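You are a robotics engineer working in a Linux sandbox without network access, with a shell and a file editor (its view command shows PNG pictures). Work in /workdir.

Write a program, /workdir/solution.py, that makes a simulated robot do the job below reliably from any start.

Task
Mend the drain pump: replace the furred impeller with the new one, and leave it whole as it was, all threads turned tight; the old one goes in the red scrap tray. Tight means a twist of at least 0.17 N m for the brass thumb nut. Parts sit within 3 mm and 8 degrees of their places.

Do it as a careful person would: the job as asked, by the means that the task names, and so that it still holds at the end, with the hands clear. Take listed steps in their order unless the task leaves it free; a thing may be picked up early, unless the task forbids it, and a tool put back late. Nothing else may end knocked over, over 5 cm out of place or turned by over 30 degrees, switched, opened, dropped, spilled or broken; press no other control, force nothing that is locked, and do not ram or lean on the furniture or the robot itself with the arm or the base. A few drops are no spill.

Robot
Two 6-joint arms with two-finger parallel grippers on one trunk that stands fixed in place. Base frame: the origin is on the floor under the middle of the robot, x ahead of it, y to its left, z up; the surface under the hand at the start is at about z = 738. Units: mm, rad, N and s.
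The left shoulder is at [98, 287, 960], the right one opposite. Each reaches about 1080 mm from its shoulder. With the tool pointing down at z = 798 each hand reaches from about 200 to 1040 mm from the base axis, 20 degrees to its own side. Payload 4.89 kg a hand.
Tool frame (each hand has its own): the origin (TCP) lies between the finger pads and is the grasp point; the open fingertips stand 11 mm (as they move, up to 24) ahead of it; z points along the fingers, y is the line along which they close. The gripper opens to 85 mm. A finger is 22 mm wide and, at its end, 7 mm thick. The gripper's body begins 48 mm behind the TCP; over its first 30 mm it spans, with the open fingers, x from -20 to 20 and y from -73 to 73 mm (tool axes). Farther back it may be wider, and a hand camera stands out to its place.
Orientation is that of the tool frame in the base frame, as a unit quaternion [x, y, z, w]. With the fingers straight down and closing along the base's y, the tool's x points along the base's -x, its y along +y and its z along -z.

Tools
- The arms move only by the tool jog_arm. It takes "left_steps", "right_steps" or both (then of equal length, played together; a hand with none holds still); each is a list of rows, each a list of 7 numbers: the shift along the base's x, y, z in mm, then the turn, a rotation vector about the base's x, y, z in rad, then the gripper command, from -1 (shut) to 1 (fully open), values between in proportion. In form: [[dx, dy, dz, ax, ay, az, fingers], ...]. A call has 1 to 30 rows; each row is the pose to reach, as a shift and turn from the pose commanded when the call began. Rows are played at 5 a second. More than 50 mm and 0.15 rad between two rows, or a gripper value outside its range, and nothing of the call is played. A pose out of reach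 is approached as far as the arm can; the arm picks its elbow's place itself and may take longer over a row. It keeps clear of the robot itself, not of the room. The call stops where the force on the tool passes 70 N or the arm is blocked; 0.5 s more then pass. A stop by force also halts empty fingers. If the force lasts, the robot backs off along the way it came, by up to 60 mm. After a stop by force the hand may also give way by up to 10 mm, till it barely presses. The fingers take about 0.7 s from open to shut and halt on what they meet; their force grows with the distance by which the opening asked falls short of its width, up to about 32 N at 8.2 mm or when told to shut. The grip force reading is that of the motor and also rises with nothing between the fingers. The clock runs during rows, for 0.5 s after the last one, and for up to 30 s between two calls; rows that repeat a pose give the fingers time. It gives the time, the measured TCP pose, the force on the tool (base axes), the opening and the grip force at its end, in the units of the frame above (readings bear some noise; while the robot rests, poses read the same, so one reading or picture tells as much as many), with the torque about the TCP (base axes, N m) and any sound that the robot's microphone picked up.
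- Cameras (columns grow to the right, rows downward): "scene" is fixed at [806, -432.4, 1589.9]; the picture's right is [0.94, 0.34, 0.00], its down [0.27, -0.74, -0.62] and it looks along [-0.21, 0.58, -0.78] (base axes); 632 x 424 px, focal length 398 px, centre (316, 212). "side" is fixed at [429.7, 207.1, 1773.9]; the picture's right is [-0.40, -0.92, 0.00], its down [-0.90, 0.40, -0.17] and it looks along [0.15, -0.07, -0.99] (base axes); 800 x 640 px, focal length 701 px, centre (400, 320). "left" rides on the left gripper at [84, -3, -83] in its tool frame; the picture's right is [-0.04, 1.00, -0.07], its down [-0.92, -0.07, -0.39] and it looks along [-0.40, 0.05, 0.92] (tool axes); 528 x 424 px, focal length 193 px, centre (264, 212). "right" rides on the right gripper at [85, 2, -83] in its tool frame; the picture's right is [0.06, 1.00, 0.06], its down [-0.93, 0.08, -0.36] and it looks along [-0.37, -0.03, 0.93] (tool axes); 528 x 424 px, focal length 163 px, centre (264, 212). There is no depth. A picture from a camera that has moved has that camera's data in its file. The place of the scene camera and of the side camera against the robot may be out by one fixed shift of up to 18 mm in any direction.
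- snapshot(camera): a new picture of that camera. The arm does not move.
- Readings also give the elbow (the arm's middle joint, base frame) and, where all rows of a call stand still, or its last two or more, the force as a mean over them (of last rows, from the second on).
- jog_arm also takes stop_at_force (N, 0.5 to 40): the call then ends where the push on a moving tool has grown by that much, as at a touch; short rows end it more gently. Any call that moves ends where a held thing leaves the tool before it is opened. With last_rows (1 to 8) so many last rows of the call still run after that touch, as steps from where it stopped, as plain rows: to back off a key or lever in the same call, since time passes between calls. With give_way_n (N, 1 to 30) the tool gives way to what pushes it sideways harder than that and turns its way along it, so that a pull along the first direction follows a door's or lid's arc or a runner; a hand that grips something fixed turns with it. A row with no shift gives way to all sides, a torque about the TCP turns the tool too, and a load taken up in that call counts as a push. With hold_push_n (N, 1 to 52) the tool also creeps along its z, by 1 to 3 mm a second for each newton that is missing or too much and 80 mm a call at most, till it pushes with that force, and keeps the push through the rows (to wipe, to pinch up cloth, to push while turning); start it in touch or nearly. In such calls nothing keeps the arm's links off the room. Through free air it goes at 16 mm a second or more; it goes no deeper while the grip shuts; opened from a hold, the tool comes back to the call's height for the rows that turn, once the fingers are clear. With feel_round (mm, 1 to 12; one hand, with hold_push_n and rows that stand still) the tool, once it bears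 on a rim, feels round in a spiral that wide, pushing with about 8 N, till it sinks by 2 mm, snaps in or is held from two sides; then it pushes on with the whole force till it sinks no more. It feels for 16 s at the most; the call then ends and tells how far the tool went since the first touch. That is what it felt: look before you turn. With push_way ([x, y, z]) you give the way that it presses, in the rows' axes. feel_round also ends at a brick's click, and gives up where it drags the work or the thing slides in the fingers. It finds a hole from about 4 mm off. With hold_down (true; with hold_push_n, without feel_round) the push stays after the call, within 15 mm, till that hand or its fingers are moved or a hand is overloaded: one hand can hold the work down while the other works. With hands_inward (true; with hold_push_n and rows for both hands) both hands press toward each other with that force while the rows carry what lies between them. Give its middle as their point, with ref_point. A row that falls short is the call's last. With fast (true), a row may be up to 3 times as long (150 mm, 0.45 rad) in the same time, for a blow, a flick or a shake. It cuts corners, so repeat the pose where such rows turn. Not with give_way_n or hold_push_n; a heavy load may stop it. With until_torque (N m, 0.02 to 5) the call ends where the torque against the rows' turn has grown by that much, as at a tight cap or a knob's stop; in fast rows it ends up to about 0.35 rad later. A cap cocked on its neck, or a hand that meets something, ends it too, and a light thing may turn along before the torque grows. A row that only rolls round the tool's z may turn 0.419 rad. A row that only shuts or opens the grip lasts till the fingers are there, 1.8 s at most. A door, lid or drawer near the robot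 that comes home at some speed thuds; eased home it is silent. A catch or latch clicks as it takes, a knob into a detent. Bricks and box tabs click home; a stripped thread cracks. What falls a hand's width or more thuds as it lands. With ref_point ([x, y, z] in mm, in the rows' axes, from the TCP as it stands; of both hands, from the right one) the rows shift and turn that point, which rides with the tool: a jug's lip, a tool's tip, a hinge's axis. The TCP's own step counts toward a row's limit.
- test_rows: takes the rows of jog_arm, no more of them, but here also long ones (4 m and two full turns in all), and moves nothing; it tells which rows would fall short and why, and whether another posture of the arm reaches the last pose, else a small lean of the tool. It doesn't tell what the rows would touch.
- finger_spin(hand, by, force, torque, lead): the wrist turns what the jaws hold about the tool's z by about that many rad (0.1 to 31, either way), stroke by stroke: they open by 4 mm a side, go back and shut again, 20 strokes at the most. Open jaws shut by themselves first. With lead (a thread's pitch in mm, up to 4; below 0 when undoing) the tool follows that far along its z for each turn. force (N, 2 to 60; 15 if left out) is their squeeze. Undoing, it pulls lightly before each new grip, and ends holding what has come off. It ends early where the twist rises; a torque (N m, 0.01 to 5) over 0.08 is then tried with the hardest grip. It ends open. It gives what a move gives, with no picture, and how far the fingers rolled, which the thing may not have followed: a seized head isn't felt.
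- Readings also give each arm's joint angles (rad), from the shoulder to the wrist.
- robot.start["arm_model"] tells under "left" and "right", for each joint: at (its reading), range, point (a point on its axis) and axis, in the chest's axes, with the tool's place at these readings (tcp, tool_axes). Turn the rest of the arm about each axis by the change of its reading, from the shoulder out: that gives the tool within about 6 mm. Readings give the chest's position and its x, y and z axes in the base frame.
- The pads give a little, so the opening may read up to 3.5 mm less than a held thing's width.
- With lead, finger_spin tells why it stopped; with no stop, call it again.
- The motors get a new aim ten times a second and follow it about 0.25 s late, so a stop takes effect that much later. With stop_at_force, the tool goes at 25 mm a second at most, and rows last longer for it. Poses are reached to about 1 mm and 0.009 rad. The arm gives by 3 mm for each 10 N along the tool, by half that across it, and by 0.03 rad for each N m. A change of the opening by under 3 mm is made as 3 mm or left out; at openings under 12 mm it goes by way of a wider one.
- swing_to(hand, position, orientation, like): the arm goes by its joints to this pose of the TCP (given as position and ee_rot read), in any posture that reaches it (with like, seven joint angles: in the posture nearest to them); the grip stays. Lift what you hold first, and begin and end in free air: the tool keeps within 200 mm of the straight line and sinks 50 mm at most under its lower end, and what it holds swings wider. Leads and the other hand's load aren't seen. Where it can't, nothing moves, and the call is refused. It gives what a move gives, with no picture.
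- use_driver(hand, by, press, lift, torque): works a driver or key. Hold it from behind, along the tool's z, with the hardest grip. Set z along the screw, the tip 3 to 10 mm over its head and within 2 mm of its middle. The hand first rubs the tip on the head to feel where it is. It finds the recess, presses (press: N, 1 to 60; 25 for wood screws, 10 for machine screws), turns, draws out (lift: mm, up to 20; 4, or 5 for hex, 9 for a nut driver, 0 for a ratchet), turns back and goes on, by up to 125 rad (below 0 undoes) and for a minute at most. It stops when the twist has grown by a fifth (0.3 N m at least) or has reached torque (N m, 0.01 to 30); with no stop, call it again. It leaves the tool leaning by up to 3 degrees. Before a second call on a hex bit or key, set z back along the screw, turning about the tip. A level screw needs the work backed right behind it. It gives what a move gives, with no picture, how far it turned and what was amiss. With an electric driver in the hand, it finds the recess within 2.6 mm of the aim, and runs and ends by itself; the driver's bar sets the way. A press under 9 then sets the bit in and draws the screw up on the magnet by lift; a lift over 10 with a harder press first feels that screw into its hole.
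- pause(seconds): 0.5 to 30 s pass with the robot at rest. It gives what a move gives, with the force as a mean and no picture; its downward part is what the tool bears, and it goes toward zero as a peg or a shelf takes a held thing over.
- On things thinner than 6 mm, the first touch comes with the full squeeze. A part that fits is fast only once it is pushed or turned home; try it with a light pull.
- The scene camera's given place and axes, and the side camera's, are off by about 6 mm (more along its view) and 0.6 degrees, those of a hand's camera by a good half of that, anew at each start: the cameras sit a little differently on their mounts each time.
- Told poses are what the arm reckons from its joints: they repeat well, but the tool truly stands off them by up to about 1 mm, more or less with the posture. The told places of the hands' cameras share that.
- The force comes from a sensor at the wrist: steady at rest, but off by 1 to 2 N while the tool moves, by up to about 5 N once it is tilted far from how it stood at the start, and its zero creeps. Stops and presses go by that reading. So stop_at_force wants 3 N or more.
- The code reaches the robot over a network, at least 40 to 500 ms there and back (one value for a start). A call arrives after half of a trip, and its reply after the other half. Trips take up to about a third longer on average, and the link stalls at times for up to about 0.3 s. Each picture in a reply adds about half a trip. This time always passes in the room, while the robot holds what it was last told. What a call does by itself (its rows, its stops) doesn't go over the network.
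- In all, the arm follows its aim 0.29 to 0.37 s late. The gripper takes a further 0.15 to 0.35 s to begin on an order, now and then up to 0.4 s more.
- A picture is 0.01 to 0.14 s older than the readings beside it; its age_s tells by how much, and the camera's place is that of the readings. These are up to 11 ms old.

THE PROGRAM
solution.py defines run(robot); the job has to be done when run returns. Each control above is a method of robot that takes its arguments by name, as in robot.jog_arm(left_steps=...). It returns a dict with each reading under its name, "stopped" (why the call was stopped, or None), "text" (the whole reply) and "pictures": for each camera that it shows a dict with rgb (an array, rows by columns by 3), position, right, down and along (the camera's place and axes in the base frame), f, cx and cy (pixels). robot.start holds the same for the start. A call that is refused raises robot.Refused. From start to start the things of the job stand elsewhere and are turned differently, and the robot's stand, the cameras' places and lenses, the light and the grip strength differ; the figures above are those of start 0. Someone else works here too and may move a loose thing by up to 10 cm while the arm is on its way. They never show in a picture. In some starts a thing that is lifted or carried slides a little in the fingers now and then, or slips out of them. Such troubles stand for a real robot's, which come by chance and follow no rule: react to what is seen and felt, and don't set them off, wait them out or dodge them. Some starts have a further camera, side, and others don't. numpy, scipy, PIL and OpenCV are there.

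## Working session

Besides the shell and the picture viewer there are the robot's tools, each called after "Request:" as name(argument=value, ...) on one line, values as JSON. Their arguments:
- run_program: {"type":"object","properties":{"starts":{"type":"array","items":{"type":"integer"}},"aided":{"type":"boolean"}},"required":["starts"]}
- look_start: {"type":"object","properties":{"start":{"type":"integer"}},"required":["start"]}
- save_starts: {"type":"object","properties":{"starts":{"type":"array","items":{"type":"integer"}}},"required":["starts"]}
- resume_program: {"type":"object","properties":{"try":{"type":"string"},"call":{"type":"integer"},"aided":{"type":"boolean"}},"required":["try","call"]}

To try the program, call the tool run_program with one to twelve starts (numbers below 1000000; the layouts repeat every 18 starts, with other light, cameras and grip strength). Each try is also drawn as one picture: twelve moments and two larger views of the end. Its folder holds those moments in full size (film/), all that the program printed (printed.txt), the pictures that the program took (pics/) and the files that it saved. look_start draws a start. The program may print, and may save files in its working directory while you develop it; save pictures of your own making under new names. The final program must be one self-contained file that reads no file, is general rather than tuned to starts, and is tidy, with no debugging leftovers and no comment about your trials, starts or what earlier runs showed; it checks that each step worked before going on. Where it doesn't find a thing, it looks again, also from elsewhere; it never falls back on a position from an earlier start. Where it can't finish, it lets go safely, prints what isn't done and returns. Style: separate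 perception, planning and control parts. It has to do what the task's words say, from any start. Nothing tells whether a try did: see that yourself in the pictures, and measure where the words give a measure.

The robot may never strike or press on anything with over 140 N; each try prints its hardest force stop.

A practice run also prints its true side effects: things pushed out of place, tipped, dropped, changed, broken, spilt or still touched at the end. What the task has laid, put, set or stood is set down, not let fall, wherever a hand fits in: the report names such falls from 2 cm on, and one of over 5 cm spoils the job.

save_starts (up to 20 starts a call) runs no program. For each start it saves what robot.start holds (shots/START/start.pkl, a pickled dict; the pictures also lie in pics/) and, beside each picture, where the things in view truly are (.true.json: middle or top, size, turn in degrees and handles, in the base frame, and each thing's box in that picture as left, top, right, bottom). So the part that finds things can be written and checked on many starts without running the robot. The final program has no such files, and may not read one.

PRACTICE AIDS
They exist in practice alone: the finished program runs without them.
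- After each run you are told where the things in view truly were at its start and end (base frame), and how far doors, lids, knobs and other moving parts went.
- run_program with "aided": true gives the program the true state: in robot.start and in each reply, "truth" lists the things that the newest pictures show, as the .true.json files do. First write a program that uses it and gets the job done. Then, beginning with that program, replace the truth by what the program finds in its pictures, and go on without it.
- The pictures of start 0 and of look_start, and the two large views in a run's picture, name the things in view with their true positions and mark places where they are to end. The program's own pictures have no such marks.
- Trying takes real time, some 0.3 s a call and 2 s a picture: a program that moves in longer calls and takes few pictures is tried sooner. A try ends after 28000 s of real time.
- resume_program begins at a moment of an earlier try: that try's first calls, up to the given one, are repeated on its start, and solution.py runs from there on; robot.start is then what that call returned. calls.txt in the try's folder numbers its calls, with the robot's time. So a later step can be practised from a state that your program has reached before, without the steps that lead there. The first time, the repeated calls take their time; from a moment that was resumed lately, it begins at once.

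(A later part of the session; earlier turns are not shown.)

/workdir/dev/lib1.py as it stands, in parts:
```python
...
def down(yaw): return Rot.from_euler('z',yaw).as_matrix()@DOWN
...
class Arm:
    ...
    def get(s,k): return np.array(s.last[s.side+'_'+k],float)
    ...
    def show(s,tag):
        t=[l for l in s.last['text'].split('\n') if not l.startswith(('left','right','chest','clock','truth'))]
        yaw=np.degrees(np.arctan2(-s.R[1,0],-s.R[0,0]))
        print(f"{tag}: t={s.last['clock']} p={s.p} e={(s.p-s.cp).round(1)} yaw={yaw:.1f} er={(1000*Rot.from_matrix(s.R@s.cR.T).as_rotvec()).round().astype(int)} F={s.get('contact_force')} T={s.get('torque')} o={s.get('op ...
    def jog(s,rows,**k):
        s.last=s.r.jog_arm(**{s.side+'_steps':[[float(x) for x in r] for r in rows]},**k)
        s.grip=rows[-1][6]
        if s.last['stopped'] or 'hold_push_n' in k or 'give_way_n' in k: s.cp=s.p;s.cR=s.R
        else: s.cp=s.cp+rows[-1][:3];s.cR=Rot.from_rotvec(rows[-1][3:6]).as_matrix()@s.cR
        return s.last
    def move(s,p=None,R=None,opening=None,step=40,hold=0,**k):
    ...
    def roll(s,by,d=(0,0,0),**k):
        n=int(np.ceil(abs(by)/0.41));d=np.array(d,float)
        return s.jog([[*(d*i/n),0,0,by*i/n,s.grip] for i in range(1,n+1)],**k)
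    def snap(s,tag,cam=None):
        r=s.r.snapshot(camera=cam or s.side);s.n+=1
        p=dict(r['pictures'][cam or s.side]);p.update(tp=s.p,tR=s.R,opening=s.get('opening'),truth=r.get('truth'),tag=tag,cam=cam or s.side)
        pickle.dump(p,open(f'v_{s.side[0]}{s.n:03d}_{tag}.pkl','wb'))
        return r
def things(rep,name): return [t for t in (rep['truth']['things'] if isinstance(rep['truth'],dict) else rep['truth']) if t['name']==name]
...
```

Request:
resume_program(try="007_start0", call=319, aided=true)

```text
start 0: the program ran to its end; ended at 626 s after 17 calls; force stops 0; side effects: drain housing is still touched; picture: runs/009_start0/film.png
truly, at the start (base frame, mm): pump motor middle [647.0, 312.0, 803.0], turned -79.0 degrees; pump housing middle [647.0, 313.0, 841.0], turned -79.0 degrees; new impeller middle [577.0, 187.0, 761.0], turned -138.0 degrees; brass thumb nut middle [692.0, 322.0, 854.0], turned -141.0 degrees; brass thumb nut middle [616.0, 347.0, 854.0], turned -78.0 degrees; brass thumb nut middle [632.0, 268.0, 855.0], turned -176.0 degrees; furred impeller middle [647.0, 312.0, 830.0], turned -79.0 degrees; drain scrap top [674.0, -146.0, 753.0], turned -146.0 degrees; red scrap tray middle [674.0, -146.0, 762.0], turned -146.0 degrees
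truly, at the end (base frame, mm): pump motor middle [675.0, 306.0, 803.0], turned -99.0 degrees; pump housing middle [674.0, 305.0, 842.0], turned -99.0 degrees; brass thumb nut middle [596.0, 451.0, 757.0], turned 155.0 degrees; brass thumb nut middle [647.0, 452.0, 757.0], turned 176.0 degrees; brass thumb nut middle [720.0, 298.0, 853.0], turned -162.0 degrees; furred impeller middle [674.0, -147.0, 765.0], turned 53.0 degrees; drain scrap top [674.0, -147.0, 753.0], turned -146.0 degrees; drain pump work board middle [702.0, 185.0, 743.0], turned -89.0 degrees; yellow t-shirt middle [573.0, -445.0, 769.0], its own corners (two of the hem, then the upper outer ends) [[494.0, -448.0, 739.0], [566.0, -441.0, 739.0], [621.0, -544.0, 739.0], [519.0, -367.0, 739.0]], the middle of its top edge [656.0, -468.0, 742.0], 21% lying open; drain pump leaflet middle [988.0, 224.0, 870.0], turned -90.0 degrees; folded blue t-shirt middle [511.0, -730.0, 769.0], turned -89.0 degrees; folded white t-shirt middle [522.0, -726.0, 747.0], turned -92.0 degrees
start: t=613.1 p=[692.3 321.9 873.8] e=[0. 0. 0.] yaw=-143.6 er=[0 0 0] F=[0.5 0.1 0.3] T=[ 0.02  0.06 -0.05] o=22.9 g=31.4 stopped in row 27 (left hand): the torque grew by the amount asked; the commanded pose is now the measured one
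      ([693.0, 322.0, 854.0], -63.0, 0) ([647.0, 312.0, 803.0], -78.0, 0)
open: t=614.4 p=[692.3 321.9 873.8] e=[0. 0. 0.] yaw=-143.5 er=[0 0 2] F=[0.6 0.  0.2] T=[0.03 0.09 0.02] o=33.6 g=0.0
      ([693.0, 322.0, 854.0], -63.0, 0) ([647.0, 312.0, 803.0], -78.0, 0)
roll: t=615.8 p=[692.6 322.6 873.9] e=[0.3 0.7 0.1] yaw=-94.6 er=[ 0 -3  6] F=[1.7 2.3 0.3] T=[ 0.09  0.08 -0.02] o=33.6 g=0.0
      ([693.0, 322.0, 854.0], -63.0, 0) ([647.0, 312.0, 803.0], -78.0, 0)
roll: t=617.3 p=[692.9 324.6 874.9] e=[0.6 2.7 1.1] yaw=-45.8 er=[7 0 8] F=[1.6 7.8 2.1] T=[ 0.03  0.2  -0.12] o=34.0 g=0.1
      ([705.0, 306.0, 854.0], -71.0, 0) ([658.0, 303.0, 804.0], -87.0, 0)
roll: t=618.8 p=[691.  323.4 873.5] e=[-1.3  1.5 -0.3] yaw=3.0 er=[3 4 9] F=[-2.1  5.1  0.7] T=[0.02 0.22 0.02] o=34.4 g=0.1
      ([711.0, 306.0, 854.0], -95.0, 0) ([665.0, 307.0, 803.0], -92.0, 0)
roll: t=620.2 p=[690.9 322.1 874.8] e=[-1.4  0.2  1. ] yaw=51.4 er=[1 4 5] F=[-2.7  0.4  2.3] T=[ 0.05  0.11 -0.03] o=35.7 g=0.1
      ([711.0, 305.0, 853.0], -153.0, 0) ([665.0, 307.0, 803.0], -92.0, 0)
roll: t=622.3 p=[693.3 323.8 873.6] e=[ 1.   1.9 -0.2] yaw=100.4 er=[ 3 -4  9] F=[ 4.3  5.1 -1.1] T=[ 0.03  0.11 -0.03] o=34.0 g=0.0
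      ([715.0, 293.0, 857.0], -160.0, 3) ([669.0, 300.0, 807.0], -96.0, 3)
roll: t=623.8 p=[691.1 327.1 879.6] e=[-1.2  5.2  5.8] yaw=148.6 er=[-1  0  0] F=[-7.3 14.1 14. ] T=[-0.38  0.24 -0.28] o=35.3 g=0.1
      ([729.0, 286.0, 860.0], -160.0, 9) ([677.0, 296.0, 817.0], -96.0, 9)
shut: t=625.4 p=[693.1 324.3 874.7] e=[0.8 2.4 0.9] yaw=148.9 er=[ 1 -2  6] F=[2.5 7.4 2.1] T=[ 0.01  0.05 -0.02] o=0.0 g=23.4
      ([720.0, 298.0, 853.0], -162.0, 0) ([675.0, 306.0, 803.0], -99.0, 0)
```

```bash
cd /workdir && python3 - <<'E'
s=open('dev/lib1.py').read()
s=s.replace("""        if s.last['stopped'] or 'hold_push_n' in k""","""        if s.last['stopped'] and "row's line" in s.last['text']:
            d=np.array(rows[-1][:3]);d/=np.linalg.norm(d);s.cp=s.cp+d*((s.p-s.cp)@d)
        elif s.last['stopped'] or 'hold_push_n' in k""")
s=s.replace("DOWN=np","np.set_printoptions(suppress=True)\nDOWN=np")
open('dev/lib1.py','w').write(s)
E
cat > dev/e6.py <<'E'
def at(x,z): return np.array([x[0],x[1],z])
def U(a): return np.array([np.cos(a),np.sin(a),0])
def run(robot):
    a=Arm(robot,'left')
    c=np.array([647,312,0.]);zb=749;top=862.5;yaw0=np.radians(11.5)
    def near(r,name,q): 
        t=min(things(r,name),key=lambda t:np.linalg.norm(np.array(t['centre'][:2])-q[:2]));return t['centre'],t['yaw'],t['tilt']
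    a.move(opening=31);a.move(a.cp+4*Z);a.roll(2.6-a.wrist);a.move(hold=5);print('zero',a.get('torque'));a.move(opening=0)
    for s in range(45):
        a.jog([[0,0,-0.012,0,0,-0.1,-1]]*3);r=robot.snapshot(camera='left') if s%2==0 else None
        print(s,a.get('torque')[2],a.get('contact_force'),a.p,[l for l in a.last['text'].split('\n') if 'heard' in l],(near(r,'brass thumb nut',a.p),near(r,'pump motor',c)) if r else '')
        if r and abs(near(r,'pump motor',c)[1]+78)>6:break
    a.move(opening=31);a.move(at(a.cp,top+50));a.roll(-a.wrist)
    r=a.snap('x');cc,y,_=near(r,'pump motor',c);c=np.array(cc);yaw0=np.radians(y+90)
    n=np.array([647,452,0]);st=c+46*U(yaw0+2*np.pi/3)
    a.move(at(n,top+40))
    a.move(at(n,zb+50),down(0),opening=36);a.move(at(n,zb+32),stop_at_force=8);a.move(opening=0)
    a.move(at(n,top+50));a.move(at(st,top+50))
    for j,d in enumerate([(2,0),(0,-3),(-2.5,2),(1.3,0),(0,1.5),(-1.5,0),(0,-1.5)]):
        q=st+[*d,0]
        a.move(at(q,top+31),hold=1);a.move(at(q,top+8),stop_at_force=4,step=1);print(d,(a.p-at(st,0)).round(1),a.get('contact_force'),a.last['clock'])
        if j<3: a.jog([[0,0,0,0,0,0,-1]]*3,hold_push_n=6,feel_round=4);a.show('  feel')
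        else:
            a.move(a.cp-3.5*Z);a.roll(1.5);a.show('  roll');a.roll(-1.5);a.show('  roll')
        print('   ->',(a.p-at(st,0)).round(1),near(robot.snapshot(camera='left'),'pump motor',c))
        a.move(hold=2);a.show('  rest')
        a.move(at(a.cp,top+31),step=4);a.show('  up')
E
cat dev/lib1.py dev/e6.py > solution.py
```

```text
(no output)
```

Request:
resume_program(try="007_start0", call=319, aided=true)

```text
start 0: the program ran to its end; ended at 766 s after 133 calls; force stops 0; side effects: drain nut1 is still touched; picture: runs/010_start0/film.png
truly, at the start (base frame, mm): pump motor middle [647.0, 312.0, 803.0], turned -79.0 degrees; pump housing middle [647.0, 313.0, 841.0], turned -79.0 degrees; new impeller middle [577.0, 187.0, 761.0], turned -138.0 degrees; brass thumb nut middle [692.0, 322.0, 854.0], turned -141.0 degrees; brass thumb nut middle [616.0, 347.0, 854.0], turned -78.0 degrees; brass thumb nut middle [632.0, 268.0, 855.0], turned -176.0 degrees; furred impeller middle [647.0, 312.0, 830.0], turned -79.0 degrees; drain scrap top [674.0, -146.0, 753.0], turned -146.0 degrees; red scrap tray middle [674.0, -146.0, 762.0], turned -146.0 degrees
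truly, at the end (base frame, mm): pump motor middle [644.0, 314.0, 803.0], turned -78.0 degrees; pump housing middle [646.0, 313.0, 842.0], turned -78.0 degrees; brass thumb nut middle [596.0, 451.0, 757.0], turned 155.0 degrees; brass thumb nut middle [615.0, 344.0, 869.0], turned 174.0 degrees; brass thumb nut middle [690.0, 323.0, 853.0], turned 89.0 degrees; furred impeller middle [673.0, -147.0, 765.0], turned 53.0 degrees; drain scrap top [674.0, -146.0, 753.0], turned -146.0 degrees; drain pump work board middle [702.0, 185.0, 743.0], turned -89.0 degrees; yellow t-shirt middle [573.0, -445.0, 769.0], its own corners (two of the hem, then the upper outer ends) [[494.0, -448.0, 739.0], [566.0, -441.0, 739.0], [621.0, -544.0, 739.0], [519.0, -367.0, 739.0]], the middle of its top edge [656.0, -468.0, 742.0], 21% lying open; drain pump leaflet middle [988.0, 224.0, 870.0], turned -90.0 degrees; folded blue t-shirt middle [511.0, -730.0, 769.0], turned -89.0 degrees; folded white t-shirt middle [522.0, -726.0, 747.0], turned -92.0 degrees
0.3 890. ] [0.4 0.3 1. ] 729.9
  roll: t=732.6 p=[618.7 346.8 890.2] e=[1.2 0.6 3.7] yaw=86.4 er=[ 1 -2 -1] F=[1.9 1.7 6.8] T=[ 0.03  0.1  -0.01] o=22.9 g=31.5
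  roll: t=734.1 p=[617.3 345.5 890. ] e=[-0.2 -0.7  3.5] yaw=0.7 er=[-6  2  2] F=[-0.7 -2.6  7.8] T=[-0.04  0.22  0.03] o=22.9 g=32.2
   -> [  1.1  -0.7 890. ] ([644.0, 314.0, 803.0], -78.0, 0)
  rest: t=735.6 p=[617.5 345.7 890. ] e=[-0.  -0.5  3.5] yaw=0.6 er=[-6  0  0] F=[-0.2 -2.2  7.2] T=[-0.03  0.2   0.02] o=22.9 g=31.8
  up: t=736.7 p=[617.2 345.9 893.2] e=[-0.3 -0.3 -0.3] yaw=0.6 er=[-4  2  0] F=[ 1.1  0.1 -0.5] T=[0.   0.19 0.  ] o=22.9 g=31.7
(0, 1.5) [ -0.2   1.7 889. ] [0.5 0.9 0.8] 739.8
  roll: t=742.3 p=[614.5 349.2 885.3] e=[-1.7  1.5 -0.2] yaw=86.1 er=[ 4  6 -7] F=[-4.5  5.8  1.4] T=[0.2  0.33 0.03] o=22.9 g=31.6
  roll: t=743.8 p=[615.5 347.7 885.7] e=[-0.7  0.   0.2] yaw=0.6 er=[0 8 0] F=[-2.5  0.9 -0.6] T=[0.06 0.23 0.01] o=22.9 g=31.4
   -> [ -0.7   1.5 885.7] ([644.0, 314.0, 803.0], -78.0, 0)
  rest: t=745.3 p=[615.5 347.7 885.8] e=[-0.7  0.   0.3] yaw=0.6 er=[0 8 0] F=[-2.1  1.1 -0.4] T=[0.05 0.23 0.01] o=22.9 g=31.7
  up: t=746.4 p=[616.1 347.5 894.1] e=[-0.1 -0.2  0.6] yaw=0.6 er=[-2  4  0] F=[ 0.8  0.3 -0.4] T=[-0.01  0.13  0.01] o=22.9 g=31.6
(-1.5, 0) [ -1.2   0.7 889.1] [0.5 0.6 1.1] 749.6
  roll: t=752.2 p=[614.5 348.7 886. ] e=[-0.2  2.5  0.4] yaw=86.5 er=[10  3  0] F=[-1.8  7.7  1.3] T=[0.28 0.19 0.03] o=22.9 g=31.7
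  roll: t=753.7 p=[614.7 347.4 885.8] e=[-0.   1.2  0.2] yaw=0.9 er=[4 2 6] F=[-1.   4.3  0.2] T=[0.11 0.1  0.02] o=22.9 g=31.7
   -> [ -1.5   1.2 885.8] ([644.0, 314.0, 803.0], -78.0, 0)
  rest: t=755.2 p=[614.7 347.4 885.7] e=[-0.   1.2  0.1] yaw=0.8 er=[2 2 4] F=[-0.7  4.4  0.4] T=[0.11 0.13 0.03] o=22.9 g=31.8
  up: t=756.3 p=[615.  346.1 893.7] e=[ 0.3 -0.1  0.2] yaw=0.8 er=[-4  0  4] F=[ 0.4  0.3 -0.2] T=[-0.02  0.09  0.04] o=22.9 g=31.9
(0, -1.5) [  0.2  -1.8 889.9] [0.6 0.2 0.9] 759.4
  roll: t=762.0 p=[617.7 345.5 890. ] e=[1.5 0.8 3.6] yaw=86.4 er=[ 4 -8 -1] F=[3.5 1.9 8. ] T=[0.09 0.   0.01] o=22.9 g=31.5
  roll: t=763.5 p=[615.7 344.4 889.8] e=[-0.5 -0.3  3.4] yaw=0.8 er=[2 0 4] F=[-1.4  0.1  7.9] T=[-0.04  0.16  0.04] o=22.9 g=32.0
   -> [ -0.5  -1.8 889.8] ([644.0, 314.0, 803.0], -78.0, 0)
  rest: t=765.0 p=[615.9 344.4 889.8] e=[-0.3 -0.3  3.4] yaw=0.7 er=[2 0 2] F=[-0.4  0.3  7.2] T=[-0.05  0.18  0.03] o=22.9 g=32.1
  up: t=766.1 p=[616.  344.5 893.2] e=[-0.2 -0.2 -0.3] yaw=0.7 er=[2 0 2] F=[ 0.7  0.  -0.4] T=[0.02 0.12 0.03] o=22.9 g=31.7
```

```bash
sed -E 's/ er=\[[^]]*\]//; s/\.0,/,/g' /workdir/runs/010*/printed.txt | cut -c1-330 | head -42
```

```text
zero [-0.06  0.12  0.01]
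0 0.08 [ 1.1  0.6 -0.1] [692.3 322.  878.1] [] (([693, 322, 854.0], -70, 0), ([648, 312, 803.0], -78, 0))
1 0.09 [0.7 0.7 0.1] [692.3 322.1 878.1] [] 
2 0.08 [0.9 0.7 0. ] [692.4 322.1 878.1] [] (([693, 322, 854.0], -82, 0), ([648, 312, 803.0], -78, 0))
3 0.07 [0.4 0.2 0.8] [692.5 322.2 878. ] [] 
4 0.09 [1.3 0.6 0.5] [692.6 322.2 878. ] [] (([693, 322, 854.0], -93, 0), ([648, 312, 803.0], -78, 0))
5 0.1 [1.1 0.6 0.3] [692.6 322.4 877.9] [] 
6 0.09 [ 3.1  1.6 -0.1] [692.5 322.6 877.9] [] (([693, 322, 854.0], -103, 0), ([647, 312, 803.0], -78, 0))
7 0.09 [3.5 1.  0. ] [692.7 321.9 877.9] [] 
8 0.0 [3.2 1.6 0.2] [692.7 322.1 877.9] [] (([693, 321, 854.0], -105, 0), ([647, 312, 803.0], -78, 0))
9 0.09 [3.6 1.8 0.4] [692.8 322.3 878. ] [] 
10 0.12 [3.7 1.3 0.1] [692.8 322.3 878. ] [] (([693, 321, 854.0], -114, 0), ([647, 312, 803.0], -78, 0))
11 0.1 [ 3.9  1.5 -0.3] [692.8 322.3 878. ] [] 
12 0.1 [4.2 1.8 0.3] [693.  322.3 877.9] [] (([693, 321, 853.0], -125, 0), ([647, 312, 803.0], -78, 0))
13 0.1 [3.4 1.5 0.2] [693.  322.2 877.9] [] 
14 0.11 [3.8 1.5 0.2] [693.1 322.2 877.9] [] (([693, 321, 853.0], -136, 0), ([647, 312, 803.0], -78, 0))
15 0.11 [3.9 1.2 0.2] [693.  322.1 877.9] [] 
16 0.12 [ 4.2  0.9 -0.3] [693.1 322.  877.9] [] (([693, 321, 853.0], -147, 0), ([647, 312, 803.0], -78, 0))
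17 0.14 [3.9 1.4 0. ] [693.3 322.1 878.1] [] 
18 0.13 [4.  1.4 0.5] [693.3 322.  878. ] [] (([693, 321, 853.0], -159, 0), ([647, 312, 803.0], -78, 0))
19 0.14 [4.  1.3 0.2] [693.4 321.9 878. ] [] 
20 0.11 [ 3.5  1.5 -0.1] [693.4 321.8 878. ] [] (([693, 321, 853.0], -169, 0), ([647, 312, 803.0], -78, 0))
21 0.13 [ 5.  -1.9  0.1] [693.3 321.7 878.1] [] 
22 0.14 [ 4.3 -0.8 -0.1] [693.2 321.7 878. ] [] (([693, 321, 853.0], 179, 0), ([647, 312, 803.0], -78, 0))
23 0.16 [ 4.4 -1.2  0.1] [693.3 321.6 878. ] [] 
24 0.15 [ 4.6 -1.3  0.2] [693.4 321.5 877.8] [] (([692, 321, 853.0], 168, 0), ([647, 312, 803.0], -78, 0))
25 0.16 [ 4.4 -1.1 -0.2] [693.3 321.4 877.8] [] 
26 0.15 [ 4.4 -1.5  0.1] [693.2 321.3 877.8] [] (([692, 321, 853.0], 157, 0), ([647, 312, 803.0], -78, 0))
27 0.14 [ 4.9 -0.8  0. ] [693.2 321.2 877.7] [] 
28 0.16 [ 1.9 -2.3  0.2] [693.2 321.1 877.7] [] (([692, 321, 853.0], 146, 0), ([647, 312, 803.0], -78, 0))
29 0.14 [ 1.8 -2.3  0.2] [693.2 321.2 877.7] [] 
30 0.16 [ 1.9 -2.5  0.5] [693.2 321.1 877.7] [] (([692, 321, 853.0], 135, 0), ([647, 312, 803.0], -78, 0))
31 0.21 [ 1.6 -3.   0.1] [693.1 321.1 877.7] [] 
32 0.21 [ 1.7 -3.   0.2] [693.1 321.  877.7] [] (([692, 321, 853.0], 124, 0), ([647, 312, 803.0], -78, 0))
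33 0.23 [ 2.  -2.3  0.2] [693.  321.1 877.7] [] 
34 0.19 [ 1.8 -2.6  0.3] [692.9 321.  877.6] [] (([692, 321, 853.0], 113, 0), ([647, 312, 803.0], -78, 0))
35 0.16 [ 2.1 -2.3  0.4] [692.9 321.  877.6] [] 
36 0.18 [ 2.2 -2.4  0.3] [692.4 321.1 877.8] [] (([692, 321, 853.0], 102, 0), ([647, 312, 803.0], -78, 0))
37 0.21 [ 1.8 -1.9 -0.1] [692.2 321.4 877.8] [] 
38 0.19 [0.7 1.  0.1] [692.1 322.  877.6] [] (([692, 321, 853.0], 96, 0), ([647, 312, 803.0], -78, 0))
39 0.21 [1.  0.2 0.4] [692.1 321.9 877.6] [] 
40 0.2 [ 0.4 -0.1  0.1] [692.2 322.  877.6] [] (([692, 321, 853.0], 92, 0), ([647, 312, 803.0], -78, 0))
```

```bash
sed -E 's/ er=\[[^]]*\]//; s/\.0,/,/g' /workdir/runs/010*/printed.txt | cut -c1-420 | sed -n '43,62p' | grep -v '  up:'
```

```text
41 0.2 [ 1.1  0.2 -0.2] [692.3 322.  877.6] [] 
42 0.2 [1.1 0.  0.2] [692.3 322.1 877.6] [] (([692, 321, 853.0], 90, 0), ([647, 312, 803.0], -78, 0))
43 0.16 [0.7 0.7 0.2] [692.4 322.1 877.6] [] 
44 0.11 [0.8 0.  0. ] [692.4 322.1 877.6] [] (([692, 321, 853.0], 89, 0), ([647, 312, 803.0], -78, 0))
(2, 0) [  1.5   0.1 888.6] [0.3 0.3 0.4] 700.5
  feel: t=703.1 p=[617.1 347.  882.9] e=[0. 0. 0.] yaw=0.5 F=[0.8 0.3 1.4] T=[0.06 0.14 0.02] o=23.1 g=31.5 the left tool went since the first touch: [-0.3, 0.5, -5.5] stopped in row 3 (left hand): it sank and bears again, or is held from two sides; the commanded pose is now the measured one
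   -> [  0.9   0.8 882.9] ([647, 312, 803.0], -79, 0)
  rest: t=704.6 p=[617.1 347.  882.9] e=[0. 0. 0.] yaw=0.5 F=[0.7 0.2 0.5] T=[-0.01  0.11  0.03] o=23.1 g=31.0
(0, -3) [  0.2  -2.9 890.3] [ 0.7 -0.1  1.1] 709.0
  feel: t=714.6 p=[616.3 347.5 882.8] e=[0. 0. 0.] yaw=0.5 F=[0.9 0.6 0.9] T=[-0.01  0.08  0.05] o=23.1 g=32.0 the left tool went since the first touch: [0, 4, -7.2] stopped in row 3 (left hand): it sank and bears again, or is held from two sides; the commanded pose is now the measured one
   -> [  0.1   1.3 882.8] ([646, 313, 803.0], -78, 0)
  rest: t=716.0 p=[616.3 347.5 882.8] e=[0. 0. 0.] yaw=0.5 F=[0.5 0.1 0.6] T=[-0.01  0.07  0.05] o=23.1 g=31.7
(-2.5, 2) [ -1.5   1.6 889. ] [ 1.9 -0.2  0.9] 720.8
  feel: t=724.1 p=[615.1 348.1 882.9] e=[0. 0. 0.] yaw=0.6 F=[1.  0.1 1.7] T=[-0.03  0.1   0.04] o=22.9 g=31.9 the left tool went since the first touch: [0.6, 0.1, -6.0] stopped in row 3 (left hand): it sank and bears again, or is held from two sides; the commanded pose is now the measured one
   -> [ -1.1   1.9 882.9] ([645, 313, 803.0], -78, 0)
  rest: t=725.5 p=[615.1 348.1 882.9] e=[0. 0. 0.] yaw=0.6 F=[0.8 0.1 1. ] T=[-0.01  0.1   0.05] o=22.9 g=31.4
(1.3, 0) [  1.4   0.3 890. ] [0.4 0.3 1. ] 729.9
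```

```bash
cd /workdir && cat > dev/e8.py <<'E'
def at(x,z): return np.array([x[0],x[1],z])
def U(a): return np.array([np.cos(a),np.sin(a),0])
def run(robot):
    import sys
    out=sys.stdout;sys.stdout=open('log.txt','w')
    try: go(robot)
    finally: sys.stdout.close();sys.stdout=out
def go(robot):
    m=things(robot.start,'pump motor')[0]; c=np.array(m['centre']);k=m['size'][0]/158;zb=m['foot_top_z'][0]
    a=Arm(robot,'left');b=Arm(robot,'right')
    b.move([480,-430,1080],down(0));b.snap('parked')
    nuts=things(robot.start,'brass thumb nut')
    imp=things(robot.start,'new impeller')[0]
    top=zb+113.5*k
    def near(name,q,r=None): 
        t=min(things(r or robot.snapshot(camera='left'),name),key=lambda t:np.linalg.norm(np.array(t['centre'][:2])-q[:2]));return t['centre'],t['yaw'],t['tilt']
    def state():
        r=robot.snapshot(camera='left');return near('brass thumb nut',a.p,r)[:2],near('pump motor',c,r)[:2]
    def view(x,z,yaw,tag,off=25):
        a.move(at(x,z)+off*np.array([np.cos(yaw),np.sin(yaw),0]),down(yaw),hold=1);return a.snap(tag)
    n0=np.arctan2(c[1]-420,c[0]-60)+0.2
    view(c,top+130,n0,'high',0)
    for y in(-1.7,0,1.7): view(c,top+35,n0+y,'cal')
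    for y in(-1.7,0): a.move(at(c,top+45),Rot.from_rotvec(0.4*U(n0+y+np.pi/2)).as_matrix()@down(n0+y),hold=1);a.snap('cal')
    for j,nut in enumerate(sorted(nuts,key=lambda n:n['centre'][2])):
        n=np.array(near('brass thumb nut',np.array(nut['centre']))[0]);nt=nut['foot_top_z'][1]
        a.move(at(n,top+40),down(n0),opening=32,hold=1);a.roll(2.6-a.wrist)
        a.move(at(n,top+15.5),hold=1,stop_at_force=8);a.last=robot.pause(seconds=2);print('zero',a.get('torque'),state())
        a.move(opening=0);a.show('grip')
        if j==0:
            for s in range(34):
                a.jog([[0,0,-0.02,0,0,-0.15,-1]]*2)
                print(s,a.get('torque')[2],a.get('contact_force'),a.get('opening'),[l for l in a.last['text'].split('\n') if 'heard' in l],state() if s%3==0 else '')
                if a.get('torque')[2]>0.6 or abs(a.get('contact_force')).max()>12:break
        elif j==1:
            for s in range(3):
                a.last=robot.finger_spin(hand='left',by=25,lead=0.8,torque=0.25);a.cp=a.p;a.cR=a.R;a.show('spin');print(state())
                if a.last['stopped']:break
        else:
            for s in range(5):
                a.roll(-5.2,[0,0,-0.4],until_torque=0.25);a.show('fast');print(state())
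                if a.last['stopped']:break
                a.move(opening=32);a.roll(2.6-a.wrist,[0,0,0.4]);a.move(opening=0)
        a.move(opening=32);a.move(at(a.cp,top+40));a.roll(-a.wrist)
    i=np.array(imp['centre']);a.move(opening=70)
    for y in(1,0,-1): r=view(i,top+30,n0+y,'imp',40)
    print(near('new impeller',i,r))
E
cat dev/lib1.py dev/e8.py > solution.py
```

```text
(no output)
```

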